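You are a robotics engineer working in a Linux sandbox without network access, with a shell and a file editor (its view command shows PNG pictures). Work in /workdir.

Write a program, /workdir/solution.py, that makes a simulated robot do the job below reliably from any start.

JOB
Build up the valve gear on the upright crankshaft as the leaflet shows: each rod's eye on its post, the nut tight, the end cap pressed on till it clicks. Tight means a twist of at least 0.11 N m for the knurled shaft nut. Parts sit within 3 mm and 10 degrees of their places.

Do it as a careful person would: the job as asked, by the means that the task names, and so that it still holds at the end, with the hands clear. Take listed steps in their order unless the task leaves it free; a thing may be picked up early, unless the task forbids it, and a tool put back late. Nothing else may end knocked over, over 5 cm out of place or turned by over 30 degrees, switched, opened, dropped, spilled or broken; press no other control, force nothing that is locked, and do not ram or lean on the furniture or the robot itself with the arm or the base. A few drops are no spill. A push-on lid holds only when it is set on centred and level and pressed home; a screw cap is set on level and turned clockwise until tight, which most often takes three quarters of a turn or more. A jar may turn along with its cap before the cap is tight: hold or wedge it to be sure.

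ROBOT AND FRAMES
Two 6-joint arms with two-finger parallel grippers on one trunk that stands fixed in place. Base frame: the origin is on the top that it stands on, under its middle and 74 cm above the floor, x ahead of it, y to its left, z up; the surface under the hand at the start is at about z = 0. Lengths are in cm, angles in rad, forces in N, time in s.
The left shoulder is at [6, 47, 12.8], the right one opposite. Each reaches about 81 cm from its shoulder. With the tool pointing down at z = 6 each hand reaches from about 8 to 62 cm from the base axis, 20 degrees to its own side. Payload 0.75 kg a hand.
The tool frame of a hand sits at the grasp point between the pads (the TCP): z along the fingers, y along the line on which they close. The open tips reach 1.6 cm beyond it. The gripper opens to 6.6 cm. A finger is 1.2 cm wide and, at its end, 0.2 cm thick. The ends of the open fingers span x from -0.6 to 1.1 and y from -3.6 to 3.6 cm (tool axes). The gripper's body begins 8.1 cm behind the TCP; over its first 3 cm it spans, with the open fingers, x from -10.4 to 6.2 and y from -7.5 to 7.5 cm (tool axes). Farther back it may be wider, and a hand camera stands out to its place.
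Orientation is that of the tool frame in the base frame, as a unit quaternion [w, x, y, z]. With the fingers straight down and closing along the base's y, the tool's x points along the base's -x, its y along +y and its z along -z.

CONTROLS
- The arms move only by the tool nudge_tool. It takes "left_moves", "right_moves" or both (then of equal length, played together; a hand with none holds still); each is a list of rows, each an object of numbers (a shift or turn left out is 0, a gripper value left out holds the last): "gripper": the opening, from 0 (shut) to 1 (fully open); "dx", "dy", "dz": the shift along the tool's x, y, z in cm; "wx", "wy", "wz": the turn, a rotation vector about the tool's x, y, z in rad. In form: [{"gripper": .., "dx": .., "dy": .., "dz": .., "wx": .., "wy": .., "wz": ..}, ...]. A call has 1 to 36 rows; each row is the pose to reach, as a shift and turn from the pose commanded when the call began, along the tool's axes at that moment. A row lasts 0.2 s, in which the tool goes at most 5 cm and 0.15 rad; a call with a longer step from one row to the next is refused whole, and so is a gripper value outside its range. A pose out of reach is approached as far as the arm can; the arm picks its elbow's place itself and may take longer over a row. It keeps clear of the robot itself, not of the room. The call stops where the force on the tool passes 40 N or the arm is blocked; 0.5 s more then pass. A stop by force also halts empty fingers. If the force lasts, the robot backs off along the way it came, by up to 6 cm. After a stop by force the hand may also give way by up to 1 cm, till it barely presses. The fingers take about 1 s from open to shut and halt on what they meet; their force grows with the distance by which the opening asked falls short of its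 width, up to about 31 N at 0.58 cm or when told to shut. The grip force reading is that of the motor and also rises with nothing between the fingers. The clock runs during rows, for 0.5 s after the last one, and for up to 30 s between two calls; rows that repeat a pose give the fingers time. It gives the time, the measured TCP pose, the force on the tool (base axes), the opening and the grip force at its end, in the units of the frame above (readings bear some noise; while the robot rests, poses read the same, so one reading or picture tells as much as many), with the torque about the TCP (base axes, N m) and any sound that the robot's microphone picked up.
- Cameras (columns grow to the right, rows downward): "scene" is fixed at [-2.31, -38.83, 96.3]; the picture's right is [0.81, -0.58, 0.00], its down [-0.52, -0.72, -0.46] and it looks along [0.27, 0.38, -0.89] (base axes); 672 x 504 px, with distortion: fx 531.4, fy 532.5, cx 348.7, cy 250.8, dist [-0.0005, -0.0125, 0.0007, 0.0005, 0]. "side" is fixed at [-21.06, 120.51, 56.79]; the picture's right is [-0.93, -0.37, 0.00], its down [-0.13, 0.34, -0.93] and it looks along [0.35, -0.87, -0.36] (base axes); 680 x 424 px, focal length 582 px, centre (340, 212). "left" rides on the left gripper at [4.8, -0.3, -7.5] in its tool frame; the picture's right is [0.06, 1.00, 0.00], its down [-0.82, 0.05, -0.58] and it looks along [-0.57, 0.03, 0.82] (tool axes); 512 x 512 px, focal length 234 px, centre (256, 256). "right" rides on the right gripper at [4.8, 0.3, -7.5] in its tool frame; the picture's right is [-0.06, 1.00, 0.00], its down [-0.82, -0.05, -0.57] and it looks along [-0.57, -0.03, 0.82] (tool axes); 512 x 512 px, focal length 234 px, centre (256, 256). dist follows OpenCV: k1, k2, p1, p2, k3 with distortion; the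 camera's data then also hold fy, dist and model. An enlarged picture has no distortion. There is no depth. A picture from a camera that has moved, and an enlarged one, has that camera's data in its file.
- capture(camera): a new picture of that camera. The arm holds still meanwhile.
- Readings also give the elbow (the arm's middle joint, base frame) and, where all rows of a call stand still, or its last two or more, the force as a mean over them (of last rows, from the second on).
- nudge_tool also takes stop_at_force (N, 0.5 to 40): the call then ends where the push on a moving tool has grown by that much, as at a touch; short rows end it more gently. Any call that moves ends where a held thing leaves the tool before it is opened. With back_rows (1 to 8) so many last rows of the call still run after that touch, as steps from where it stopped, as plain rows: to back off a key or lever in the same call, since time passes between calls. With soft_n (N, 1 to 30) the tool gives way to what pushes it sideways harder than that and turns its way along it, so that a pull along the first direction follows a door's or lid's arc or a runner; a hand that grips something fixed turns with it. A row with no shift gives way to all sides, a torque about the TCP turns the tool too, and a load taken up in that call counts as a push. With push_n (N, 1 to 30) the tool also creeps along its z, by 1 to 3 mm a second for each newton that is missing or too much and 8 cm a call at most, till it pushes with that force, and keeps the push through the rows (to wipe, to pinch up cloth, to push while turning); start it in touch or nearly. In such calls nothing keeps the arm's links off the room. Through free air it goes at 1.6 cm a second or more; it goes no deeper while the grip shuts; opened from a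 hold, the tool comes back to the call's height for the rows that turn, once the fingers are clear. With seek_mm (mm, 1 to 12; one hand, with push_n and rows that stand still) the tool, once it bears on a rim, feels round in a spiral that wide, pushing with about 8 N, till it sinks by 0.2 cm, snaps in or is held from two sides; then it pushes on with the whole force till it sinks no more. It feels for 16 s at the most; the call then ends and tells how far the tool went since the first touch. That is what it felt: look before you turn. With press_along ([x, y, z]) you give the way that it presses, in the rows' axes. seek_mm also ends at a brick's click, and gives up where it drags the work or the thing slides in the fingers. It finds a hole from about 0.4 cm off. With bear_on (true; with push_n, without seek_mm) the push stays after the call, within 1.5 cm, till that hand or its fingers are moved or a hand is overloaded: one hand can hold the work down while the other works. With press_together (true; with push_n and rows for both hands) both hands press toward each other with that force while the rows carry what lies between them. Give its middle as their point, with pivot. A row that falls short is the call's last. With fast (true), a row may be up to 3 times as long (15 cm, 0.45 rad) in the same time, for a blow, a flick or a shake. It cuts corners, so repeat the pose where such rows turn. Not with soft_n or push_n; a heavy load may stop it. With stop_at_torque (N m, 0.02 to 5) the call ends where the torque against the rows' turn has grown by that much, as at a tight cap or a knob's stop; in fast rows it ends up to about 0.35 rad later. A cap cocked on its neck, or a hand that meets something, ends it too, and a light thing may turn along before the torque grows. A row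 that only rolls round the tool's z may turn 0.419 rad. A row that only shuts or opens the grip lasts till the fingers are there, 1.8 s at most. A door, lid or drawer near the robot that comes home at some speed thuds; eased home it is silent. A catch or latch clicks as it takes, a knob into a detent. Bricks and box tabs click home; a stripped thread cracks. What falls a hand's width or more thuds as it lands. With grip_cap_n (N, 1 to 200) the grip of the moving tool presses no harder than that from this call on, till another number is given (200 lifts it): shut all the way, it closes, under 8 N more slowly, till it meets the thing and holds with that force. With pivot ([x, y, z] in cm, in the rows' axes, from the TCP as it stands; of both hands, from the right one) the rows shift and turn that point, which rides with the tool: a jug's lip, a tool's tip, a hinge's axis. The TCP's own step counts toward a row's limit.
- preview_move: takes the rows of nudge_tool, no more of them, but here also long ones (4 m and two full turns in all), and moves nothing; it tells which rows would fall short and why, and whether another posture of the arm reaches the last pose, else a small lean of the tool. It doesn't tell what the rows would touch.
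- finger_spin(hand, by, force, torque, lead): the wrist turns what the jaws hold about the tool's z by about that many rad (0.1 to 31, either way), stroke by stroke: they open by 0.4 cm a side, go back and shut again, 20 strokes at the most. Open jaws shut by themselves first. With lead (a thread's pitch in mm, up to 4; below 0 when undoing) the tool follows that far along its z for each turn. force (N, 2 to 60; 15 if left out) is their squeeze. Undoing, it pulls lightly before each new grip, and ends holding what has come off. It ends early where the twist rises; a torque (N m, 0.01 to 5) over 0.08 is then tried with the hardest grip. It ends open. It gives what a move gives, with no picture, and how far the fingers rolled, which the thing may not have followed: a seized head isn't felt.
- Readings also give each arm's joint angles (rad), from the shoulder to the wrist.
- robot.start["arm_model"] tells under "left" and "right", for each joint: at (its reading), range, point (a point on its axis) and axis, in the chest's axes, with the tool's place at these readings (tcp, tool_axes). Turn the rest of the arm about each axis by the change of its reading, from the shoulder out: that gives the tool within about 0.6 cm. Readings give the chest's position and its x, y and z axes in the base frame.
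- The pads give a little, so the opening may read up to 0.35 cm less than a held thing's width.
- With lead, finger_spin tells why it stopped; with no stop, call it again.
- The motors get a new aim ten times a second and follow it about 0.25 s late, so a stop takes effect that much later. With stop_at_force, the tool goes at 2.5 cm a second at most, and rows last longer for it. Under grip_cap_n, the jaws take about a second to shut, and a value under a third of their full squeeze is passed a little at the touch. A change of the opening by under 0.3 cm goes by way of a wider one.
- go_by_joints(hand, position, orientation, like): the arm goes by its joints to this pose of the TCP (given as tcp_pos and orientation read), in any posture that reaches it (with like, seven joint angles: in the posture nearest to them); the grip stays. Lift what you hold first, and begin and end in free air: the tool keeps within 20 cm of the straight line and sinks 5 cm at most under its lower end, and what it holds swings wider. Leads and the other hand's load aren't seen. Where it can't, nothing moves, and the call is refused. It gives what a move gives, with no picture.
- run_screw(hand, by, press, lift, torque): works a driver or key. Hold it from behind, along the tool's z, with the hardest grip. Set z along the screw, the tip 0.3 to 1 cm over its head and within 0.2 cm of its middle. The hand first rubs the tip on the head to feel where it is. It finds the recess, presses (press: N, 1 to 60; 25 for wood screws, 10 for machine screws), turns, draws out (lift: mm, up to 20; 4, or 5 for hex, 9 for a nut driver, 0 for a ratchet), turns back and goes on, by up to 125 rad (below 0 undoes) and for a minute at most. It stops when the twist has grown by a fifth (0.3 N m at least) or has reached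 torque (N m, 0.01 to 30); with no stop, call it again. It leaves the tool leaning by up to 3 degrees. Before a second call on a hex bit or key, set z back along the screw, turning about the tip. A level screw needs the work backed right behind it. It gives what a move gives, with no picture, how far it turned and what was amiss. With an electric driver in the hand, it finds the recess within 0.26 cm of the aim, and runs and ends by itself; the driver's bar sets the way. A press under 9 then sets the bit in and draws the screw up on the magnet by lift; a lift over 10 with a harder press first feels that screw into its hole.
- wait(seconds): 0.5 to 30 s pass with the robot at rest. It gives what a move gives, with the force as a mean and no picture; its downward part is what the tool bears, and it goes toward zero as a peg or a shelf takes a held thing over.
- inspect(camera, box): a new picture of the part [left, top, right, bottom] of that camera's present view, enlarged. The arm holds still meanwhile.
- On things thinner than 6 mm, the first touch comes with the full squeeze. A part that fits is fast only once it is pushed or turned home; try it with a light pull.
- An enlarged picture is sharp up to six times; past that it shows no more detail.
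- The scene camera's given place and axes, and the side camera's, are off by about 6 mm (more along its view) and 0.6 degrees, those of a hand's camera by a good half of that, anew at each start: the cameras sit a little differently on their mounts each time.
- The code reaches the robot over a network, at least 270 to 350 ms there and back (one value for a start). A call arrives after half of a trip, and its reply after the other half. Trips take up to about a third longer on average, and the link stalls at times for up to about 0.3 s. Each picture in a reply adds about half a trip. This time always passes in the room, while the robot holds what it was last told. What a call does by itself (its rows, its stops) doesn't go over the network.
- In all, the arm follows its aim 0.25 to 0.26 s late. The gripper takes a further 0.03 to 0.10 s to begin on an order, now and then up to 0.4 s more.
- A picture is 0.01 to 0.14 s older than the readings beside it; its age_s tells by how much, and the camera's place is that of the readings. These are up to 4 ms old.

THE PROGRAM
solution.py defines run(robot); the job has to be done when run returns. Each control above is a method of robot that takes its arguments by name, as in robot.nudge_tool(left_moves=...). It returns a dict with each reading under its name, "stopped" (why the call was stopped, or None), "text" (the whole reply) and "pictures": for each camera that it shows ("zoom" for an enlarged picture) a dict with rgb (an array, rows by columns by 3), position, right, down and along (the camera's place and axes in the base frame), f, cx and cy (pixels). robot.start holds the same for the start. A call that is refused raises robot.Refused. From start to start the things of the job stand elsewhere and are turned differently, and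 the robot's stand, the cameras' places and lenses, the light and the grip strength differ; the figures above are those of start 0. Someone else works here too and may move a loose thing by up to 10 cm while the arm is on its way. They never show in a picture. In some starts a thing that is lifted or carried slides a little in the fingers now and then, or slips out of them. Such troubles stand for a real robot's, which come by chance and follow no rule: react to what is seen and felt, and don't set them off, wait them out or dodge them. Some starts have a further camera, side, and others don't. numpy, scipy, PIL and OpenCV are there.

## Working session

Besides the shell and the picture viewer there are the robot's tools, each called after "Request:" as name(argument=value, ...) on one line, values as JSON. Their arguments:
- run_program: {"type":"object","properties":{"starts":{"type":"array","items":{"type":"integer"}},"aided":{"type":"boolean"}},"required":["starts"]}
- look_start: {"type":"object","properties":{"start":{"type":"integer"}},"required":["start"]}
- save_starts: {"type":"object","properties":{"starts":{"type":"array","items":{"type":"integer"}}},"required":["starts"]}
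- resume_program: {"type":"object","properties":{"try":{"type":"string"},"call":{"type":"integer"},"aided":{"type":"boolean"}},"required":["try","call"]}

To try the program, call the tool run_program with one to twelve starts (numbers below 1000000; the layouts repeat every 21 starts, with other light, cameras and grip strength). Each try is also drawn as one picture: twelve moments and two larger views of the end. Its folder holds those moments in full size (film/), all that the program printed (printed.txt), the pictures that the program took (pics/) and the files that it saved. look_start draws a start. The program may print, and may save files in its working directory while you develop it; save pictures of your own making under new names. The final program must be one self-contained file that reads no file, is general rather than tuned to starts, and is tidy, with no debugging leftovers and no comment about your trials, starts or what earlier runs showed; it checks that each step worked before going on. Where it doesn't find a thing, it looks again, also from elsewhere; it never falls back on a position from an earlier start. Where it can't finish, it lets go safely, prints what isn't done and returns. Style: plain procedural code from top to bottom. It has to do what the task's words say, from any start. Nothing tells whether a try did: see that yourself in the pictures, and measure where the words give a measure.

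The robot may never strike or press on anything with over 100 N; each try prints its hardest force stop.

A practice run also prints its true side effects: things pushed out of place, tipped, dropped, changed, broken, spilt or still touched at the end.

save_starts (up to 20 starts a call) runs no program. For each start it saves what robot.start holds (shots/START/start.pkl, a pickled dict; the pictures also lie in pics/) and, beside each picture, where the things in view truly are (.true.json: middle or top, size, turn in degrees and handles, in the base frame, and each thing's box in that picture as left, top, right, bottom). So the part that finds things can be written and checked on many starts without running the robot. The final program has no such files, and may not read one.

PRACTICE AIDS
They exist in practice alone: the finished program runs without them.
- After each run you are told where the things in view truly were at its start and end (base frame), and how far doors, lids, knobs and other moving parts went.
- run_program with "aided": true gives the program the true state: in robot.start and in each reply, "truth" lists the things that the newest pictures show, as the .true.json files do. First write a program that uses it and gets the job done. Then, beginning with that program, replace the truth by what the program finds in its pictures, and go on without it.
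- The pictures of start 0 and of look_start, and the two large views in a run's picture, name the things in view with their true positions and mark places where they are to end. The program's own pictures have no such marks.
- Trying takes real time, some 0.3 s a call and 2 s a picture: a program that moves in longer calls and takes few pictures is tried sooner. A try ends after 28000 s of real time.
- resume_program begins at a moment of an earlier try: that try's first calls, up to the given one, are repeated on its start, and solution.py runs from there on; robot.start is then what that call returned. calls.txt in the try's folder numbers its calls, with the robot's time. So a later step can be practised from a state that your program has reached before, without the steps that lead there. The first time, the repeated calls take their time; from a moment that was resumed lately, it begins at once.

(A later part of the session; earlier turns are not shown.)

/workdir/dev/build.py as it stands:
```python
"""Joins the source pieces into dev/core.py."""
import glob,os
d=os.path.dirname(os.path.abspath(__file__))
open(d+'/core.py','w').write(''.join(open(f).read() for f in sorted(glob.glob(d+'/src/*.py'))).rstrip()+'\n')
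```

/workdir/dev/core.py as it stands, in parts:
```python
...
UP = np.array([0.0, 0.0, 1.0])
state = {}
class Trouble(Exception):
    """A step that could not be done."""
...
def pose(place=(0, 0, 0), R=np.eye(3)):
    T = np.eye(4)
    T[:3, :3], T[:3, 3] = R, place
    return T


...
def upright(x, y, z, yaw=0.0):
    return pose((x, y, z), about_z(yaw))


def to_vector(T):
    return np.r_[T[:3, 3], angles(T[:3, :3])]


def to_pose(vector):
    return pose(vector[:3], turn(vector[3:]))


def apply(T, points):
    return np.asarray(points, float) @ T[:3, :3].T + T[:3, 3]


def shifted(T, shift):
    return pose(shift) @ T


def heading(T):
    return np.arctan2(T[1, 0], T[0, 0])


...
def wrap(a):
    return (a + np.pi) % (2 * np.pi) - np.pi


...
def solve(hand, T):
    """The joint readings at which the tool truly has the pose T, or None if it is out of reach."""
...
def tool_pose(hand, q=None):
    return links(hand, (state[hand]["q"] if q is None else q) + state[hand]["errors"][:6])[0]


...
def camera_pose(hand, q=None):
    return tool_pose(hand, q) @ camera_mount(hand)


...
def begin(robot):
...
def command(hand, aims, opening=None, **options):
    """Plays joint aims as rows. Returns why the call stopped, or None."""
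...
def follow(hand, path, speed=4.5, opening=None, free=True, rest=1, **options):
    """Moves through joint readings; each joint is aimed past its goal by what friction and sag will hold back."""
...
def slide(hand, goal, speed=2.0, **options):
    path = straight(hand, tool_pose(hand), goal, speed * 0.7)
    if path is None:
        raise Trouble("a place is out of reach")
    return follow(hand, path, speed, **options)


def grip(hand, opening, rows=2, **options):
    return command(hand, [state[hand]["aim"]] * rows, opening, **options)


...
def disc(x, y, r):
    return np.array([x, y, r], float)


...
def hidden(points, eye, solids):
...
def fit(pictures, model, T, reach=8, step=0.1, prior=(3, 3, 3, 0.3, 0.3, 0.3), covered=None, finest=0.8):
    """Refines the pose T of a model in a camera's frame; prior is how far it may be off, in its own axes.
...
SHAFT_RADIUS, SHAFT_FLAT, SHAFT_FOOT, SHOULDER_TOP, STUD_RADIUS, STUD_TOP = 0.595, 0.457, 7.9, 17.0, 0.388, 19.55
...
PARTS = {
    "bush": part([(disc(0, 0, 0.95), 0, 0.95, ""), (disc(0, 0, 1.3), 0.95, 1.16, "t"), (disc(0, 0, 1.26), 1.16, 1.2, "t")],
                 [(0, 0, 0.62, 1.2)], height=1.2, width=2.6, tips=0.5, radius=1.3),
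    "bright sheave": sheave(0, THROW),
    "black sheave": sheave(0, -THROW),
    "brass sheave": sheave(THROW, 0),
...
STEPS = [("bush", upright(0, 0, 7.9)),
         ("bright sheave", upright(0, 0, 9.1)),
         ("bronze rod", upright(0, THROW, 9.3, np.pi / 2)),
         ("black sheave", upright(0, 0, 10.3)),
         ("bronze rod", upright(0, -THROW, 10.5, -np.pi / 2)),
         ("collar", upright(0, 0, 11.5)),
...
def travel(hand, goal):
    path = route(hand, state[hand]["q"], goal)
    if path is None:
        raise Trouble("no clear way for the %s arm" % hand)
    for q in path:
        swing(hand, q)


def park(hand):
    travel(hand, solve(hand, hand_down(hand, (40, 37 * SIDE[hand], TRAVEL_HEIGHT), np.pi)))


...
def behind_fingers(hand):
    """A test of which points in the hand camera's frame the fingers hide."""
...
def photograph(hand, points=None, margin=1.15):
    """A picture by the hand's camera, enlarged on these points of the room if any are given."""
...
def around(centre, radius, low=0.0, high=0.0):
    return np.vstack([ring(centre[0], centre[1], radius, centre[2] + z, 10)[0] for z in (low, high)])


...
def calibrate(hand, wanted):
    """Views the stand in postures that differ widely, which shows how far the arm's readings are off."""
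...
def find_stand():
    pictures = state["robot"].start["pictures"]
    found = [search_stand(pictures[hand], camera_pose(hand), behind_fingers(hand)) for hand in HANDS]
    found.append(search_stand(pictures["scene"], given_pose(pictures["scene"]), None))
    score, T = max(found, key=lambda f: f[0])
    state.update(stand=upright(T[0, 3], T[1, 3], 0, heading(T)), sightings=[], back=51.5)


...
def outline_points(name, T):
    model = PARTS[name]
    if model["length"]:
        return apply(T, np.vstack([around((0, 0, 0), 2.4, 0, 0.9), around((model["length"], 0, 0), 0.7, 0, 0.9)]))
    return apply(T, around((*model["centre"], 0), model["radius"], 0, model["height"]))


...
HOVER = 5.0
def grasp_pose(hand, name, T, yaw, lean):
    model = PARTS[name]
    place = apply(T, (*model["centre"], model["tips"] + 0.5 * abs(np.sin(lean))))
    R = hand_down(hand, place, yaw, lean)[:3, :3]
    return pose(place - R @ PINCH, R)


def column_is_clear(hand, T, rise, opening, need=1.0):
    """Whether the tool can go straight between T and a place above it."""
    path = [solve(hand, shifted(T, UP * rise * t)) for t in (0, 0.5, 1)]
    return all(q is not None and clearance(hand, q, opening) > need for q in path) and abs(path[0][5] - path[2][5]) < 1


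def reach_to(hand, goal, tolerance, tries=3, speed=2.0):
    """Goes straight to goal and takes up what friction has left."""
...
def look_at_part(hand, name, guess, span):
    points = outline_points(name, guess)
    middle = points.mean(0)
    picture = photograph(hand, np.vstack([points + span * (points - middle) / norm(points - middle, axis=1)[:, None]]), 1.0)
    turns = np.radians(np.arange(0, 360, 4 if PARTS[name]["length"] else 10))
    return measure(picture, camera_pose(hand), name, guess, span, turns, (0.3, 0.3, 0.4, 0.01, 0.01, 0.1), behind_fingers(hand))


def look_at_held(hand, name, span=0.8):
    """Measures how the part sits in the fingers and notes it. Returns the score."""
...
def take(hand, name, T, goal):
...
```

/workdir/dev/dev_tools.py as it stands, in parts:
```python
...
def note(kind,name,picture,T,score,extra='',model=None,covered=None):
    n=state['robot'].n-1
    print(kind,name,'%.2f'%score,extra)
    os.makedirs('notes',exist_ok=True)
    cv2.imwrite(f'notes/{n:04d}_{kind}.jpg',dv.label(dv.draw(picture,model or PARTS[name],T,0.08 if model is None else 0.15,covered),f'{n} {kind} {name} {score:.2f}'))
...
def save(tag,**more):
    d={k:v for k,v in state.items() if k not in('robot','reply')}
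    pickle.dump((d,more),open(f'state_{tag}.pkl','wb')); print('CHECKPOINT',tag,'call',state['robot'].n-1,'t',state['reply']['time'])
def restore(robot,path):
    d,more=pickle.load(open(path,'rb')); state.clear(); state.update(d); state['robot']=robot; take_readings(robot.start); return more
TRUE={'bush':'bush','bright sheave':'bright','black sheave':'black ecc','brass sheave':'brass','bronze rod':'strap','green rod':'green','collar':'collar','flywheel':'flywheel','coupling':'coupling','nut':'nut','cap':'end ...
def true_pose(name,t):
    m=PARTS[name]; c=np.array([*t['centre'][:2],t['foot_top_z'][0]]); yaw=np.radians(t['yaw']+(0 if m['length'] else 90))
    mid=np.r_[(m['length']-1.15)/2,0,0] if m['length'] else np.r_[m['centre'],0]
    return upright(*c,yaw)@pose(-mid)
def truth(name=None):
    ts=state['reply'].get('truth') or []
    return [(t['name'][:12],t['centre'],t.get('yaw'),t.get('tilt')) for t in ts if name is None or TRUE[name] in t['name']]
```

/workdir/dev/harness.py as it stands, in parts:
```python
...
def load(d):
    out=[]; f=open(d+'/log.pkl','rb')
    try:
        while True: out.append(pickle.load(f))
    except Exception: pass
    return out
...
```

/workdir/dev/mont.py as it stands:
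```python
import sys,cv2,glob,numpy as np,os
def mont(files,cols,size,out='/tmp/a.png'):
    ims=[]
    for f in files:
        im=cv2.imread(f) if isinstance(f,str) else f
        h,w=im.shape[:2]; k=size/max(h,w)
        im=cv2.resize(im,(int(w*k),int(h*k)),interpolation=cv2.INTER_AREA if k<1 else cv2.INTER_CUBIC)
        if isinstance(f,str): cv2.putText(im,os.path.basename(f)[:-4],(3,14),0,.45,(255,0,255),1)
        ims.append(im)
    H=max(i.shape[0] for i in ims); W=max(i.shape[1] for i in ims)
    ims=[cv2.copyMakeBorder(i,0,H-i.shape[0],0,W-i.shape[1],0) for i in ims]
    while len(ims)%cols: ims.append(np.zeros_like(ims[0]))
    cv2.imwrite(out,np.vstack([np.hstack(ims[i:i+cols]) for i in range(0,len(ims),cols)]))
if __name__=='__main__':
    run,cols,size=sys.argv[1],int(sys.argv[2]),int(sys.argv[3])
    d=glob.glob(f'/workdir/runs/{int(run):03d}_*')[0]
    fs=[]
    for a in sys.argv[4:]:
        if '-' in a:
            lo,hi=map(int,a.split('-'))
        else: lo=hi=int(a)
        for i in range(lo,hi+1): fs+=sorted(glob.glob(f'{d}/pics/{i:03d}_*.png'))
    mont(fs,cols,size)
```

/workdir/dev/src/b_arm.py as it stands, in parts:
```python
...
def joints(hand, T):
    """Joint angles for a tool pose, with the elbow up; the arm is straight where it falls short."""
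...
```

```bash
cd /workdir; cat > dev/src/j_assemble.py <<'E'

# ---------------------------------------------------------------- putting the parts on

STUD = {"solids": [(disc(0, 0, STUD_RADIUS), SHOULDER_TOP, STUD_TOP - 0.1, "s")], "marks": [(0, 0, 0.3, STUD_TOP)]}


def behind(model, T, also=None):
    """A test of which points in a camera's frame are hidden by a model at the pose T in that frame."""
    back = inv(T)
    return lambda seen: hidden(apply(back, seen), back[:3, 3], model["solids"]) | (also is not None and also(seen))


def held_pose(hand, q=None):
    return tool_pose(hand, q) @ state[hand]["held"]


def at_height(T, z):
    return shifted(T, UP * (z - T[2, 3]))


def trimmed(hand, goal, free=(1, 3, 4, 5)):
    """Joint readings that bring the held part to the place and heading of goal, by the shoulder and the wrist alone."""
    def miss(q):
        T = held_pose(hand, q)
        return np.r_[T[:3, 3] - goal[:3, 3], wrap(heading(T) - heading(goal))]
    q = state[hand]["q"].copy()
    for _ in range(3):
        J = np.array([(miss(q + 1e-5 * np.eye(6)[i]) - miss(q)) / 1e-5 for i in free]).T
        q[list(free)] -= np.linalg.solve(J, miss(q))
    return q


def trim(hand, goal, tolerance=0.012, tries=4):
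    for _ in range(tries):
        T = held_pose(hand)
        print('trim',(T-goal)[:3,3],round(wrap(heading(T)-heading(goal)),4))
        if norm((T - goal)[:2, 3]) < tolerance and abs(T[2, 3] - goal[2, 3]) < 0.08 and abs(wrap(heading(T) - heading(goal))) < 0.01:
            return
        q = trimmed(hand, goal, (1, 3, 4, 5))
        if abs(T[2, 3] - goal[2, 3]) < 0.08:
            q = trimmed(hand, at_height(goal, T[2, 3]))
        follow(hand, [q], 1.0, rest=2)


def look_at_stud(hand, name):
    """Fits the held part and the stud that stands up through it; returns the stud's pose."""
    camera, stand, fingers = camera_pose(hand), state["stand"], behind_fingers(hand)
    picture = photograph(hand, np.vstack([outline_points(name, held_pose(hand)), apply(stand, around((0, 0, STUD_TOP), 0.7))]), 1.1)
    part, stud = inv(camera) @ held_pose(hand), inv(camera) @ stand
    top = pose(UP * STUD_TOP)
    model = {"solids": [(s, a - STUD_TOP, b - STUD_TOP, w) for s, a, b, w in STUD["solids"]], "marks": [(0, 0, 0.3, 0)]}
    stud, found, _ = fit([picture], model, stud @ top, 25, 0.02, (0.2, 0.2, 0.05, 0.003, 0.003, 0.003), behind(PARTS[name], part, fingers))
    part, score, _ = fit([picture], PARTS[name], part, 10, 0.04, (0.1, 0.1, 0.1, 0.05, 0.05, 0.05), behind(model, stud, fingers))
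    note('stud',name,picture,stud,found,to_vector(inv(stand@top)@camera@stud),model=model,covered=behind(PARTS[name], part, fingers))
    note('part',name,picture,part,score,to_vector(inv(held_pose(hand))@camera@part),covered=behind(model, stud, fingers))
    state[hand]["held"] = inv(tool_pose(hand)) @ camera @ part
    return camera @ stud @ inv(top)
E
python3 dev/build.py
cat > solution.py <<'E'
import sys; sys.path.insert(0,'/workdir/dev')
import core, harness, pickle
from core import *
from dev_tools import *
def F(h): return state['reply'][h+'_ft_force']
def pick(h,name,t,index):
    T=true_pose(name,t); seat=state['stand']@STEPS[index][1]; m=PARTS[name]
    opts=[]
    for yaw in ([heading(T)] if m['length'] else np.radians(np.arange(0,360,10))):
        g=grasp_pose(h,name,T,yaw,0)
        if not column_is_clear(h,g,HOVER,6.6,0.3): continue
        place=at_height(seat,17)@inv(T)@g
        if m['keyed'] and solve(h,place) is None: continue
        opts.append((abs(wrap(heading(place)-np.pi)) if m['keyed'] else abs(solve(h,g)[5]),yaw))
    yaw=min(opts)[1]; g=grasp_pose(h,name,T,yaw,0)
    grip(h,6.6,3)
    travel(h,solve(h,shifted(g,UP*HOVER)))
    T2,s=look_at_part(h,name,T,1.5); print('seen',name,s,to_vector(inv(T)@T2))
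    T2=upright(*T2[:3,3],heading(T2)); g=grasp_pose(h,name,T2,yaw,0)
    grip(h,min(m['width']+1.6,6.6),2)
    take(h,name,T2,g); print(truth(name))
def insert(h,index):
    name,seat=STEPS[index]; m=PARTS[name]; seat=state['stand']@seat
    if not m['keyed']:
        seat=seat@upright(0,0,0,wrap(np.pi-heading(seat@inv(state[h]['held']))))
    tool=lambda T:T@inv(state[h]['held'])
    travel(h,solve(h,tool(at_height(seat,22.5))))
    look_at_held(h,name)
    reach_to(h,tool(at_height(seat,20.2)),0.08,3,1.0); print('hover',(held_pose(h)-seat)[:3,3],F(h))
    slide(h,tool(at_height(seat,17.5)),0.7); print('low',(held_pose(h)-seat)[:3,3],F(h))
    save('low%d'%index)
    for attempt in range(3):
        S=look_at_stud(h,name); goal=at_height(shifted(seat,(S-state['stand'])[:3,3]*[1,1,0]),17.2)
        trim(h,goal); S=look_at_stud(h,name); print('rel',(held_pose(h)-S)[:3,3],truth(name))
        follow(h,[trimmed(h,at_height(goal,16.4))],0.3,free=False,rest=2); z=held_pose(h)[2,3]; print('peck',(held_pose(h)-S)[:3,3],F(h))
        if z<16.7: break
        S=look_at_stud(h,name); print('rel',(held_pose(h)-S)[:3,3],truth(name))
        follow(h,[trimmed(h,at_height(goal,17.25))],0.3,free=False,rest=2)
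    else:
        r=command(h,[state[h]['aim']]*2,push_n=8,seek_mm=3); print('seek',r,state['reply']['text'][:600],(held_pose(h)-S)[:3,3])
        S=look_at_stud(h,name)
    if held_pose(h)[2,3]>16.8: raise Trouble('stuck')
    low=max(seat[2,3],10.3-m['tips'])
    z=held_pose(h)[2,3]
    while z>low+0.01:
        z=max(z-2,low)
        r=slide(h,tool(at_height(goal,z)),0.7,free=False); print('down',z,r,(held_pose(h)-goal)[:2,3],held_pose(h)[2,3],F(h))
    grip(h,m['width']+1,4); state[h]['load']=np.zeros((0,3))
    slide(h,at_height(tool_pose(h),23)); photograph(h,apply(state['stand'],around((0,0,low),3,-2,3))); print(truth(name))
def main(robot):
    begin(robot); find_stand(); h='left'; ts=robot.start['truth']
    park('right'); calibrate(h,6); print(state[h]['errors'],state['stand'][:3,3]); save('cal',ts=ts)
    for index in (0,1):
        name=STEPS[index][0]; t=[t for t in ts if TRUE[name] in t['name']][0]
        pick(h,name,t,index); save('held%d'%index,ts=ts); insert(h,index); save('done%d'%index,ts=ts)
def run(robot): harness.wrap(main,robot)
E
```

```text
(no output)
```

Request:
run_program(starts=[0], aided=true)

```text
start 0: the program ran to its end; ended at 131 s after 77 calls; force stops 0; side effects: none; picture: runs/010_start0/film.png
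truly, at the start (base frame, cm): bronze bearing bush middle [20.5, 36.0, 0.6], turned -38.0 degrees; bright eccentric sheave middle [44.0, 5.9, 0.6], turned 143.0 degrees; bronze strap rod middle [56.6, 24.0, 0.5], turned 31.0 degrees; black eccentric sheave middle [26.9, 26.6, 1.0], turned -104.0 degrees; bronze strap rod middle [34.8, 42.4, 0.9], turned -96.0 degrees; flanged steel collar middle [47.2, 15.3, 0.6], turned 73.0 degrees; brass pump sheave middle [47.4, -31.8, 0.6], turned 73.0 degrees; green pump rod middle [42.0, 39.4, 0.9], turned -90.0 degrees; flanged steel collar middle [13.4, -2.5, 0.6], turned 62.0 degrees; solid flywheel middle [17.7, -25.8, 0.7], turned -89.0 degrees; black drive coupling middle [49.0, -0.4, 0.5], turned 126.0 degrees; knurled shaft nut middle [25.4, -10.0, 1.0], turned -91.0 degrees; domed end cap middle [39.9, -17.4, 1.2], turned -143.0 degrees; crankshaft stand middle [30.5, 9.5, 9.8], turned -90.0 degrees; shallow grey tray middle [35.0, -16.5, 0.7], turned -90.0 degrees; shallow red tray middle [35.0, 35.5, 0.7], turned -90.0 degrees
truly, at the end (base frame, cm): bronze bearing bush middle [29.0, 9.5, 8.6], turned 2.0 degrees; bright eccentric sheave middle [29.0, 9.9, 9.8], turned -89.0 degrees; bronze strap rod middle [56.6, 24.0, 0.5], turned 31.0 degrees; black eccentric sheave middle [26.9, 26.6, 1.0], turned -104.0 degrees; bronze strap rod middle [34.8, 42.4, 0.9], turned -96.0 degrees; flanged steel collar middle [47.2, 15.3, 0.6], turned 73.0 degrees; brass pump sheave middle [47.4, -31.8, 0.6], turned 73.0 degrees; green pump rod middle [42.0, 39.4, 0.9], turned -90.0 degrees; flanged steel collar middle [13.4, -2.5, 0.6], turned 62.0 degrees; solid flywheel middle [17.7, -25.8, 0.7], turned -89.0 degrees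; black drive coupling middle [49.0, -0.4, 0.5], turned 126.0 degrees; knurled shaft nut middle [25.4, -10.0, 1.0], turned -91.0 degrees; domed end cap middle [39.9, -17.4, 1.2], turned -143.0 degrees; crankshaft stand middle [30.5, 9.5, 9.8], turned -90.0 degrees; shallow grey tray middle [35.0, -16.5, 0.7], turned -90.0 degrees; shallow red tray middle [35.0, 35.5, 0.7], turned -90.0 degrees
wall 209 cpu 4
```

```bash
cd /workdir; cat runs/010_start0/out.txt; python3 - <<'E'
import sys,glob; sys.path.insert(0,'dev')
from mont import mont
fs=sorted(glob.glob('runs/010_start0/notes/*')); print(len(fs)); mont(fs[:12],4,400)
E
```

```text
[15] fingers 0.86 [-0.004  0.028 -0.006  0.003  0.001  0.001]
[15] [ 0.    -0.002  0.013  0.039  0.019 -0.003 -0.064  0.286 -0.067 -0.002  0.004 -0.   ] [27.91   9.098  0.   ]
[15] CHECKPOINT cal call 15 t 28.9
[18] seen bush 0.7250547054429849 [-0.793  0.508 -0.16  -0.003  0.005  0.002]
[22] at grasp [-0.035  0.01   0.109]
[23] width 2.48 31.0
[25] held bush 0.81 [ 0.002 -0.069 -0.075  0.02   0.007  0.   ]
[25] [('bronze beari', [20.5, 35.9, 5.7], -39.0, 0)]
[25] CHECKPOINT held0 call 25 t 45.0
[28] held bush 0.80 [ 0.003 -0.007 -0.003 -0.    -0.003  0.   ]
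[31] hover [-0.118  0.026 12.692] [-3.6, 5.4, -3.6]
[32] low [ 0.056 -0.058  9.676] [0.0, -1.3, 3.0]
[32] CHECKPOINT low0 call 32 t 56.9
[33] stud bush 0.78 [0.081 0.002 0.095 0.    0.001 0.   ]
[33] part bush 0.81 [ 0.002  0.005  0.001  0.004 -0.001 -0.   ]
[33] trim [-0.02  -0.059  0.377] -0.004
[34] trim [-0.1    0.079 -0.071] 0.0002
[35] trim [ 0.004 -0.006 -0.263] 0.0064
[36] trim [ 0.004 -0.005 -0.263] -0.0036
[38] stud bush 0.78 [ 0.053 -0.004  0.09   0.002  0.002 -0.   ]
[38] part bush 0.82 [-0.    -0.002 -0.003 -0.001  0.001 -0.   ]
[38] rel [ 0.036 -0.047 16.941] [('bronze beari', [29.0, 9.5, 17.7], 2.0, 1)]
[39] peck [-0.02   0.003 16.524] [-0.5, 0.8, 0.3]
[40] down 14.61413732909287 None [-0.039  0.016] 14.660307497854916 [4.7, -10.9, 2.4]
[41] down 12.61413732909287 None [-0.076 -0.007] 12.760557903760427 [0.8, -1.5, 3.6]
[42] down 10.61413732909287 None [-0.08   0.005] 10.812617713983153 [0.1, -2.5, 3.2]
[43] down 9.8 None [-0.093 -0.006] 9.918047301496472 [-0.7, -0.3, 1.6]
[46] [('bronze beari', [29.0, 9.5, 8.6], 2.0, 0)]
[46] CHECKPOINT done0 call 46 t 79.5
[50] seen bright sheave 0.8260689342851111 [ 1.254 -0.478  0.071  0.002  0.002 -0.024]
[53] at grasp [0.095 0.007 0.067]
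[54] width 2.71 30.9
[56] held bright sheave 0.81 [ 0.108  0.009 -0.049 -0.001 -0.006  0.002]
[56] [('bright eccen', [44.0, 6.0, 4.9], 143.0, 1)]
[56] CHECKPOINT held1 call 56 t 95.2
[59] held bright sheave 0.79 [-0.012  0.007 -0.014  0.004  0.016 -0.027]
[62] hover [ 0.195  0.081 11.085] [1.4, 0.0, 3.1]
[63] low [-0.02  -0.108  8.38 ] [0.6, -0.5, 2.3]
[63] CHECKPOINT low1 call 63 t 108.3
[64] stud bright sheave 0.65 [ 0.104  0.003  0.034 -0.     0.    -0.   ]
[64] part bright sheave 0.81 [ 0.002 -0.001 -0.004  0.     0.001  0.004]
[64] trim [-0.118 -0.105  0.276] -0.0036
[65] trim [-0.104  0.133 -0.084] 0.0066
[66] trim [ 0.021  0.069 -0.095] -0.0093
[67] trim [-0.036 -0.023 -0.066] 0.0047
[69] stud bright sheave 0.64 [ 0.008  0.037  0.126 -0.003  0.002  0.   ]
[69] part bright sheave 0.80 [-0.004 -0.     0.005 -0.     0.001 -0.001]
[69] rel [ 0.15  -0.094 17.075] [('bright eccen', [29.1, 9.8, 17.9], -88.0, 1)]
[70] peck [ 0.048 -0.009 16.389] [-4.2, 5.2, -2.1]
[71] down 14.515163383618031 None [-0.075 -0.013] 14.63571563901533 [4.6, -6.7, 1.2]
[72] down 12.515163383618031 None [-0.097 -0.036] 12.677847828919866 [-1.5, 0.7, 3.2]
[73] down 10.515163383618031 None [-0.089 -0.034] 10.620918078088987 [-1.9, -1.0, 3.7]
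[74] down 9.850000000000001 None [-0.093 -0.039] 9.993876956199307 [-1.8, 1.1, 3.2]
[77] [('bright eccen', [29.0, 9.9, 9.8], -89.0, 0)]
[77] CHECKPOINT done1 call 77 t 130.6
12
```

View /tmp/a.png

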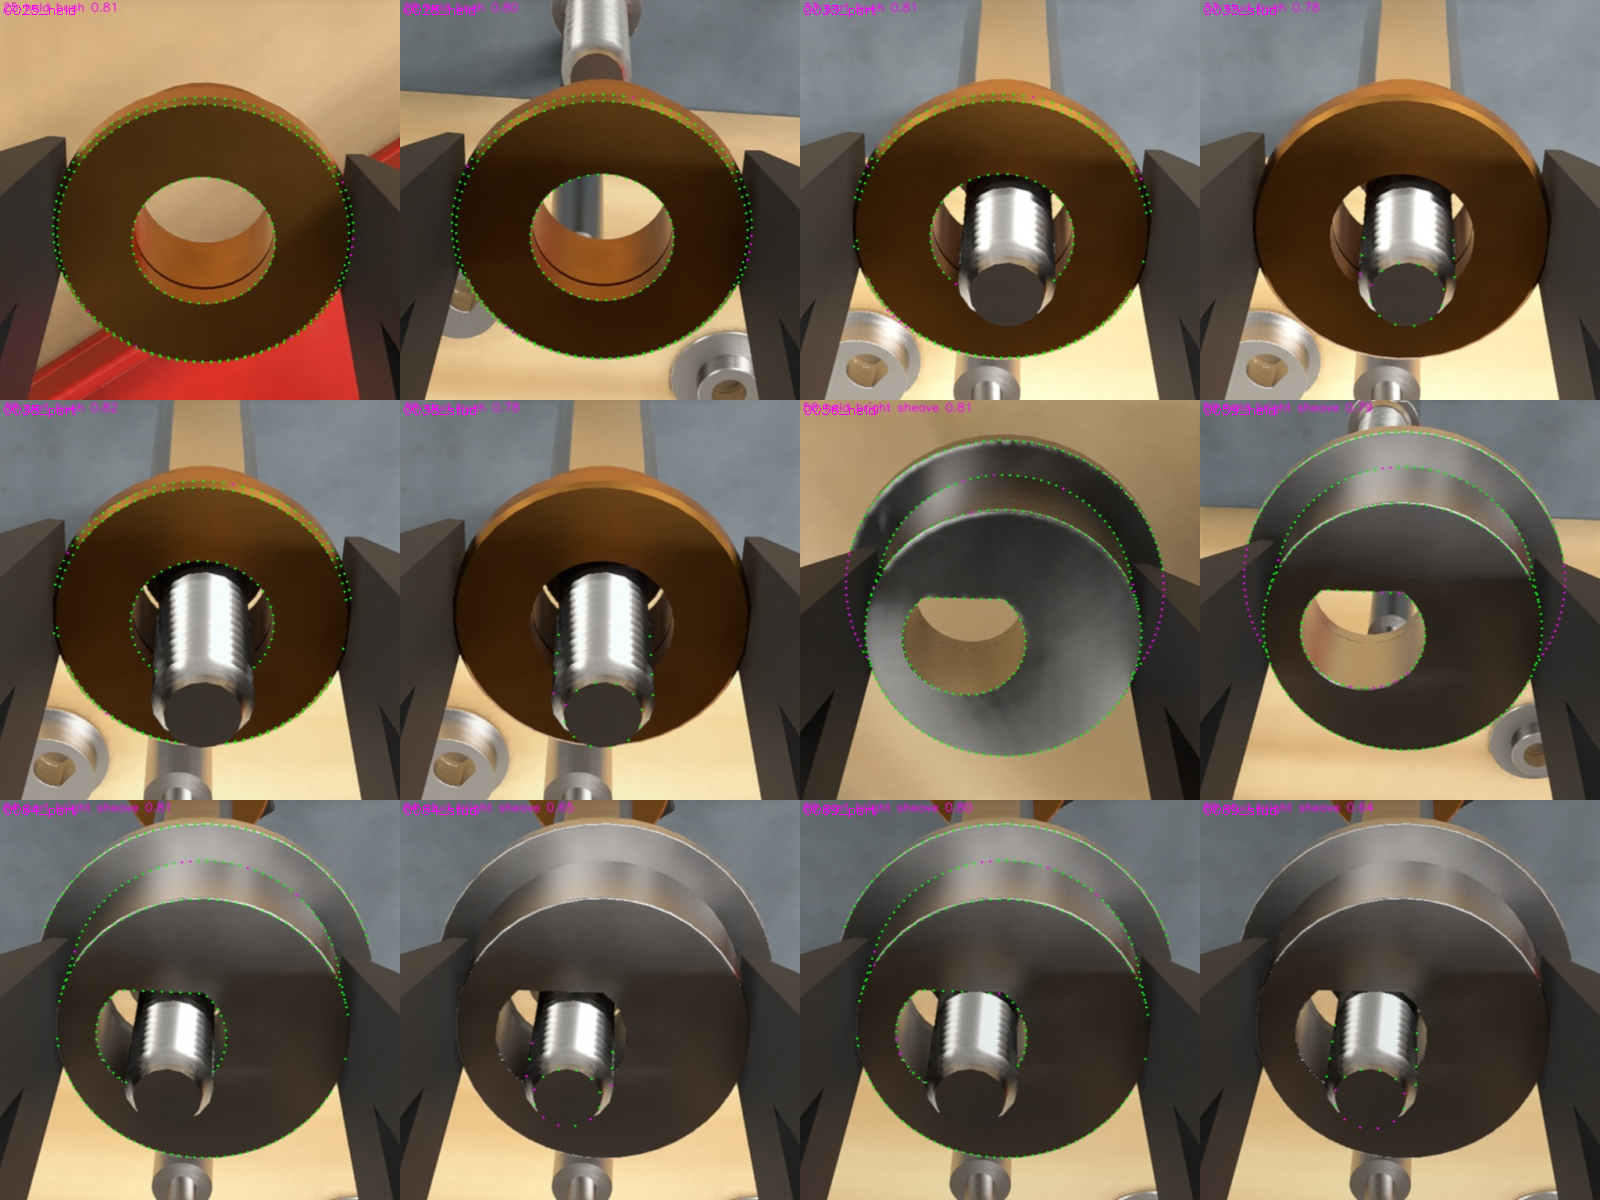

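```bash
cd /workdir; cat > solution.py <<'E'
import sys; sys.path.insert(0,'/workdir/dev')
import core, harness, pickle
from core import *
from dev_tools import *
def F(h): return state['reply'][h+'_ft_force']
def main(robot):
    restore(robot,'/workdir/runs/010_start0/state_low1.pkl'); h='left'; name='bright sheave'
    seat=state['stand']@STEPS[1][1]; seat=shifted(seat,(0.03,0,0))
    tool=lambda T:T@inv(state[h]['held'])
    for dx,dy,yaw in [(0,.1,0),(0,.2,0),(0,-.1,0),(0,-.2,0),(-.1,0,0),(-.2,0,0),(.1,0,0),(0,0,4),(0,0,-4),(0,0,8),(0,0,-8),(0,0,12)]:
        goal=shifted(seat@upright(0,0,0,np.radians(yaw)),(dx,dy,0))
        reach_to(h,tool(at_height(goal,17.6)),0.05,3,1.0); a=(held_pose(h)-seat)[:3,3]
        follow(h,[trimmed(h,at_height(goal,16.2))],0.3,free=False,rest=2); T=held_pose(h)
        print((dx,dy,yaw),a[:2],'->',(T-seat)[:2,3],round(T[2,3],2),round(np.degrees(wrap(heading(T)-heading(seat))),1),F(h),truth(name))
        follow(h,[trimmed(h,at_height(goal,17.6))],0.5,free=False,rest=1)
    look_at_held(h,name)
def run(robot): harness.wrap(main,robot)
E
```

```text
(no output)
```

Request:
resume_program(try="runs/010_start0", call=63, aided=true)

```text
start 0: the program ran to its end; ended at 215 s after 60 calls; force stops 0; side effects: gear ahead is still touched; picture: runs/011_start0/film.png
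truly, at the start (base frame, cm): bronze bearing bush middle [20.5, 36.0, 0.6], turned -38.0 degrees; bright eccentric sheave middle [44.0, 5.9, 0.6], turned 143.0 degrees; bronze strap rod middle [56.6, 24.0, 0.5], turned 31.0 degrees; black eccentric sheave middle [26.9, 26.6, 1.0], turned -104.0 degrees; bronze strap rod middle [34.8, 42.4, 0.9], turned -96.0 degrees; flanged steel collar middle [47.2, 15.3, 0.6], turned 73.0 degrees; brass pump sheave middle [47.4, -31.8, 0.6], turned 73.0 degrees; green pump rod middle [42.0, 39.4, 0.9], turned -90.0 degrees; flanged steel collar middle [13.4, -2.5, 0.6], turned 62.0 degrees; solid flywheel middle [17.7, -25.8, 0.7], turned -89.0 degrees; black drive coupling middle [49.0, -0.4, 0.5], turned 126.0 degrees; knurled shaft nut middle [25.4, -10.0, 1.0], turned -91.0 degrees; domed end cap middle [39.9, -17.4, 1.2], turned -143.0 degrees; crankshaft stand middle [30.5, 9.5, 9.8], turned -90.0 degrees; shallow grey tray middle [35.0, -16.5, 0.7], turned -90.0 degrees; shallow red tray middle [35.0, 35.5, 0.7], turned -90.0 degrees
truly, at the end (base frame, cm): bronze bearing bush middle [29.0, 9.5, 8.6], turned 2.0 degrees; bright eccentric sheave middle [28.9, 9.8, 18.2], turned -76.0 degrees; bronze strap rod middle [56.6, 24.0, 0.5], turned 31.0 degrees; black eccentric sheave middle [26.9, 26.6, 1.0], turned -104.0 degrees; bronze strap rod middle [34.8, 42.4, 0.9], turned -96.0 degrees; flanged steel collar middle [47.2, 15.3, 0.6], turned 73.0 degrees; brass pump sheave middle [47.4, -31.8, 0.6], turned 73.0 degrees; green pump rod middle [42.0, 39.4, 0.9], turned -90.0 degrees; flanged steel collar middle [13.4, -2.5, 0.6], turned 62.0 degrees; solid flywheel middle [17.7, -25.8, 0.7], turned -89.0 degrees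; black drive coupling middle [49.0, -0.4, 0.5], turned 126.0 degrees; knurled shaft nut middle [25.4, -10.0, 1.0], turned -91.0 degrees; domed end cap middle [39.9, -17.4, 1.2], turned -143.0 degrees; crankshaft stand middle [30.5, 9.5, 9.8], turned -90.0 degrees; shallow red tray middle [35.0, 35.5, 0.7], turned -90.0 degrees; shallow grey tray middle [35.0, -16.5, 0.7], turned -90.0 degrees
CRASH ook_at_held
    picture = photograph(hand, outline_points(name, guess), 1.15)
  File "/workdir/dev/core.py", line 689, in photograph
    at = pixels(state["robot"].start["pictures"][hand], apply(inv(camera_pose(hand)), points))
                ~~~~~~~~~~~~~~~~~~~~~~~~~~~~~~~~^^^^^^
KeyError: 'left'
wall 215 cpu 0
```

```bash
cd /workdir; cat runs/011*/out.txt
```

```text
[4] (0, 0.1, 0) [0.086 0.083] -> [-0.025  0.023] 16.15 0.2 [2.6, -3.6, 3.4] [('bright eccen', [29.0, 9.9, 16.9], -88.0, 2)]
[9] (0, 0.2, 0) [-0.04   0.206] -> [-0.091  0.227] 17.19 0.3 [-2.4, 3.8, 9.0] [('bright eccen', [28.9, 10.1, 17.9], -88.0, 1)]
[14] (0, -0.1, 0) [-0.06  -0.102] -> [-0.029  0.044] 16.03 0.2 [-1.4, 1.8, -0.7] [('bright eccen', [29.0, 9.9, 16.7], -88.0, 2)]
[19] (0, -0.2, 0) [ 0.066 -0.158] -> [ 0.019 -0.238] 17.18 0.2 [-6.0, 10.2, 9.6] [('bright eccen', [29.0, 9.6, 17.9], -88.0, 1)]
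[24] (-0.1, 0, 0) [-0.104  0.019] -> [-0.038  0.039] 16.42 0.2 [1.0, 0.6, 0.3] [('bright eccen', [29.0, 9.9, 17.2], -88.0, 2)]
[29] (-0.2, 0, 0) [-0.235  0.036] -> [-0.029  0.021] 16.34 0.2 [0.3, 3.2, -1.4] [('bright eccen', [29.0, 9.9, 17.1], -88.0, 3)]
[34] (0.1, 0, 0) [ 0.086 -0.211] -> [ 0.071 -0.212] 17.17 0.0 [-4.1, 4.1, 5.2] [('bright eccen', [29.1, 9.7, 17.9], -88.0, 3)]
[39] (0, 0, 4) [-0.021  0.111] -> [-0.035 -0.001] 16.57 4.2 [-1.0, 2.1, 2.4] [('bright eccen', [28.9, 9.9, 17.3], -84.0, 3)]
[44] (0, 0, -4) [0.04  0.103] -> [-0.047  0.035] 16.2 -3.9 [-2.8, 3.8, -1.5] [('bright eccen', [29.0, 9.9, 16.9], -92.0, 3)]
[49] (0, 0, 8) [0.032 0.023] -> [-0.057 -0.028] 16.79 7.6 [-2.3, 7.1, 5.0] [('bright eccen', [28.9, 9.9, 17.5], -80.0, 4)]
[54] (0, 0, -8) [-0.018  0.047] -> [-0.062  0.011] 16.46 -7.6 [-1.3, 1.8, 1.8] [('bright eccen', [29.0, 9.9, 17.2], -95.0, 3)]
[59] (0, 0, 12) [-0.05  0.07] -> [-0.097 -0.047] 16.96 12.2 [-1.0, 2.2, 10.6] [('bright eccen', [28.8, 9.9, 17.7], -76.0, 4)]
[60] Traceback (most recent call last):
  File "/workdir/dev/harness.py", line 26, in wrap
    try: fn(spy)
         ~~^^^^^
  File "solution.py", line 16, in main
    look_at_held(h,name)
    ~~~~~~~~~~~~^^^^^^^^
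  File "/workdir/dev/core.py", line 893, in look_at_held
    picture = photograph(hand, outline_points(name, guess), 1.15)
  File "/workdir/dev/core.py", line 689, in photograph
    at = pixels(state["robot"].start["pictures"][hand], apply(inv(camera_pose(hand)), points))
                ~~~~~~~~~~~~~~~~~~~~~~~~~~~~~~~~^^^^^^
KeyError: 'left'
```

```bash
cd /workdir; cat > /tmp/t.py <<'E'
import sys; sys.path.insert(0,'/workdir/dev')
from dv import *
import harness
def rd(r,h):
    w,x,y,z=r[h+'_orientation']; return pose(r[h+'_tcp_pos'],Rotation.from_quat([x,y,z,w]).as_matrix())
L=harness.load('runs/010_start0'); h='left'; C=None; qp=None
L2=harness.load('runs/011_start0')
for n,name,k,r in L[:64]+L2[1:30]:
    if name=='go_by_joints' and k['hand']==h:
        w,x,y,z=k['orientation']; C=pose(k['position'],Rotation.from_quat([x,y,z,w]).as_matrix())
    elif name=='nudge_tool' and C is not None:
        m=k[h+'_moves'][-1]; C=C@to_pose([m[a] for a in('dx','dy','dz','wx','wy','wz')])
    else: continue
    if C is None: continue
    q=joints(h,rd(r,h)); a=joints(h,C)
    if qp is not None and n>0: print(n,name[:5],len(k.get(h+'_moves',[])),'dq',np.round((q-qp)*1e3,1),'lag',np.round((q-a)*1e3,1))
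    qp=q
E
python3 /tmp/t.py | tail -62
```

```text
23 nudge 2 dq [-1.1 -1.3  1.   1.1  2.1 -1.9] lag [ 2.7 15.7  1.1  0.1 -1.4  1.2]
24 nudge 5 dq [   2.3 -153.6  -97.5    0.6  244.8   -5. ] lag [ 5.  15.7 14.3 -9.3 -7.3  7.9]
26 go_by 0 dq [ 346.2  309.2 -845.8   19.5  210.5 1051.7] lag [-1.1  0.3 19.5  4.4 -6.3 -2.7]
27 go_by 0 dq [   0.9  448.8 -593.3  -32.3  495.    -0.1] lag [-0.4  4.  15.6  1.2 -2.8 -2.7]
29 nudge 4 dq [ -0.6   0.8  85.8  -0.8 -80.3   2.1] lag [-0.5 39.4 -9.7 -1.2 11.8 -1.7]
30 nudge 3 dq [  2.  -26.9  16.7   0.4 -14.7   2.2] lag [-2.8 36.3 -1.6 -0.8  6.8 -1.1]
31 nudge 2 dq [ 4.4 -4.7 -9.6 -0.7  7.4  3.7] lag [-0.7  6.4 12.2 -1.5 -0.2  2.6]
32 nudge 9 dq [ -3.4   6.3  91.4   1.9 -92.6  -7.8] lag [ 1.1  7.7 -7.6  0.4 10.4  1.2]
34 nudge 3 dq [-0.5  6.2  6.   1.   2.4  3.8] lag [ 0.6  5.2 -1.6  1.9 -0.3 -7.1]
35 nudge 3 dq [ 0.3  5.4 -1.6 -2.9 -2.9  6.6] lag [ 0.9 10.7 -3.2  1.2 11.5 -0.4]
36 nudge 4 dq [ -0.   -0.2   0.3   0.1  -0.4 -10. ] lag [ 0.9 33.  -2.9  1.3 12.  -2.7]
37 nudge 3 dq [ 0.5 -3.7  2.2  0.1 -2.7  8.6] lag [ 1.4 35.3 -0.7  1.4 10.2 -5.7]
39 nudge 8 dq [ 1.1  2.9  9.7 -1.1 -6.5 -6.3] lag [ 2.6  1.8  9.   1.1 -8.4  0.2]
40 nudge 6 dq [ -0.9 -10.8  81.1   0.6 -92.4   9.9] lag [ 1.7 29.2 -1.2  2.5  3.9 -0.5]
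41 nudge 7 dq [  1.1   6.   55.2  -0.4 -65.7  -1.2] lag [2.7 4.1 1.1 2.5 0.9 4.9]
42 nudge 6 dq [  0.6  10.9  50.2  -1.6 -63.8  -1.4] lag [ 3.3  1.2  3.7  1.2 -1.6  1.7]
43 nudge 4 dq [  0.7  10.7  14.7  -0.7 -20.8   4.2] lag [ 2.6  5.2  0.5  0.5  2.2 -2.2]
44 nudge 4 dq [-0.1 -1.   6.3 -1.1 -3.6  0.5] lag [ 2.6  4.2  6.9 -0.6 -1.4 -1.7]
45 nudge 10 dq [  -3.8  -42.6 -313.2    8.2  349.4   -9.1] lag [-1.2  4.5 17.8  0.6 -6.6  1.5]
47 nudge 3 dq [ 0.3  1.7 -3.8 -0.   2.1  0.1] lag [-1.   6.2 14.   0.6 -4.5  1.6]
48 go_by 0 dq [ -218.7   142.4  -414.8    11.2   -62.1 -2487.8] lag [ 2.8  8.8  8.1 -3.8  4.2  5.4]
49 go_by 0 dq [ -1.5 423.3  10.7   1.9 -77.6  -4.8] lag [ 1.2  4.2  9.5 -1.9 -1.8  0.6]
51 nudge 2 dq [-0.6  3.8  1.1  0.7 -0.5 -0.5] lag [ 0.6  8.1 10.6 -1.2 -2.3  0.1]
52 nudge 4 dq [  25.5    4.8   92.4    1.1 -103.7   29.4] lag [-1.2  4.5  6.9  0.5 -1.6 -2.4]
53 nudge 4 dq [ -2.   18.5  12.3  -0.6 -29.1  -9.6] lag [ 0.9  8.4 -2.7 -0.9  6.   0.1]
54 nudge 2 dq [-0.6  2.8  2.1  1.4 -2.4 -0.7] lag [ 0.4 11.2 -0.6  0.5  3.6 -0.6]
55 nudge 6 dq [ -1.8 -24.3 -98.6   0.7 137.4  -5.1] lag [-1.4 41.9 14.9  1.2 -2.7 -5.7]
57 go_by 0 dq [ 185.  -742.4  422.6   -2.9  -59.6 2418. ] lag [-1.5 29.5  0.2  5.   7.8 -4.4]
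58 go_by 0 dq [  1.  172.7 -98.8   3.9 270.1  -1.8] lag [ -0.7   0.5  22.6  -3.8 -12.2   1.9]
60 nudge 7 dq [  7.2 -11.4 105.5 -17.5 -96.3  37.8] lag [ 0.4  8.5  7.8 -1.3 -1.9  0.1]
61 nudge 2 dq [ -1.9   9.5 -17.9  14.7  19.1  -9.6] lag [ 3.6  6.6 13.6 -3.  -0.8  6.5]
62 nudge 2 dq [ -1.5  -0.2  13.1 -12.4 -15.6   4.4] lag [ 2.2  4.6  1.7 -1.2  3.4  1.4]
63 nudge 9 dq [ -0.    2.3  87.   12.7 -86.7 -11.8] lag [-1.2  6.8 -0.7 -2.7  2.5 -0.6]
1 nudge 3 dq [-0.2 -6.3 12.5 -8.8  0.5 12.3] lag [ 2.1 27.3  8.9  3.1 -9.5 -4.1]
2 nudge 2 dq [ -3.4   0.8 -19.2   8.8  11.6 -10.4] lag [-1.3  4.7 14.7  1.6 -0.4 -2. ]
3 nudge 2 dq [  4.8   2.    6.9 -12.   -8.5   9.5] lag [ 0.   6.6 -3.5  4.2  9.5 -6.5]
4 nudge 8 dq [-0.4 27.2  9.6  6.6 -4.9  0.3] lag [ -0.4  -0.7   6.2  -0.2 -13.5   4.5]
5 nudge 7 dq [  0.7 -25.6  -0.1  -4.9  -5.3  -1.6] lag [ 0.3 34.3  6.1  2.1  8.   2.9]
6 nudge 2 dq [-2.9  0.1 -2.8  5.3  5.6 -3.3] lag [ 3.2 32.8 11.5 -2.3 -2.6  1.8]
7 nudge 2 dq [-1.5 -5.5 -1.2 -3.4  4.6 -1.6] lag [ 1.7 33.4 10.3  3.9 -0.7  0.1]
8 nudge 2 dq [ 3.2 -4.2  9.8  0.2 -9.9  3.6] lag [ 1.4 29.3  4.3 -5.7  0.7 -4.1]
9 nudge 10 dq [-1.   9.6 -3.3  3.5  7.5  2.9] lag [ 0.4 -8.9  1.   7.2 -5.6 -1.2]
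10 nudge 6 dq [ 1.2 -8.3 -0.7 -3.8 -0.4 -4.8] lag [ 1.7 34.6  0.3  1.5  5.5  3.5]
11 nudge 2 dq [  0.4   1.8 -14.3   5.7   6.9   7.8] lag [ 0.1  1.8 23.  -1.9 -6.9  0.5]
12 nudge 2 dq [  1.2  10.5 -11.6  -6.1  -0.3  -4.7] lag [ 0.1  2.5 14.7  3.8  3.9  8.4]
13 nudge 2 dq [ 3.1 -1.6 10.9 -1.4 -3.  -0.5] lag [ 3.2 23.7  1.9 -7.9  2.3  7.8]
14 nudge 10 dq [-2.  33.1  2.8 -0.5  8.2  4.7] lag [ 1.2  4.6  4.7  1.9 -3.5  1.4]
15 nudge 6 dq [ -2.5 -28.6   1.3  10.   -9.  -11.3] lag [-1.3 31.8  6.  -0.1  6.1 -0. ]
16 nudge 2 dq [  0.6  -1.5 -15.7  -0.5  10.1   8. ] lag [-1.9 30.3 12.8  5.3 -0.9  0. ]
17 nudge 3 dq [ 2.5  4.   7.3 -5.6 -9.8  1.1] lag [-1.5  5.6  0.2  5.1  4.9  1.1]
18 nudge 3 dq [ -0.3   0.4 -12.9  -3.7  14.7  -6.9] lag [-1.8 31.   5.5  1.4  6.6  1.9]
19 nudge 11 dq [-0.5 17.5 -6.7  4.8  8.7  9.5] lag [-2.3 -8.8 -1.2 -1.8  8.6 -2.4]
20 nudge 6 dq [-0.7 -5.5  1.8 -0.3 -3.7 -4.7] lag [-2.9 35.   0.6 -2.1  5.   1.1]
21 nudge 2 dq [  1.6 -23.3  38.5   2.9 -32.    2.6] lag [-1.3 31.2  2.   0.9  3.8 -4.5]
22 nudge 2 dq [ -1.8  -1.6 -15.1  -5.1  13.5  -2.3] lag [ 1.1 29.5 14.3  3.4 -4.4  2.7]
23 nudge 3 dq [ 0.7 -0.9 11.8  1.7 -9.9  1.1] lag [-1.6  6.9  7.5 -4.5 -3.6 -4.9]
24 nudge 7 dq [-3.  29.  -8.2  2.9 13.4 -0.9] lag [-4.6  7.5 -0.7 -1.7 -3.9  2.5]
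25 nudge 6 dq [  2.6 -18.   -0.3   2.    3.2   0.1] lag [-2.  37.8 -1.  -5.8  5.   5.5]
26 nudge 2 dq [ 2.8 -6.1 -0.1 -7.7 -0.4  4.9] lag [-1.4 33.3  4.9  0.7  4.9 -2.9]
27 nudge 2 dq [-0.1 -4.6  1.1  2.4 -4.5 -4.2] lag [-1.5 33.   3.5 -7.6  8.8  3.4]
28 nudge 2 dq [-2.5 -1.   0.3  5.5 -0.7  1.4] lag [-4.  32.1  2.3 -2.1 12.  -5.1]
29 nudge 11 dq [-3.8 27.9  4.3 -0.2 -4.6 -3. ] lag [-7.8  4.8  6.6 -2.3 -6.1  2.5]
```

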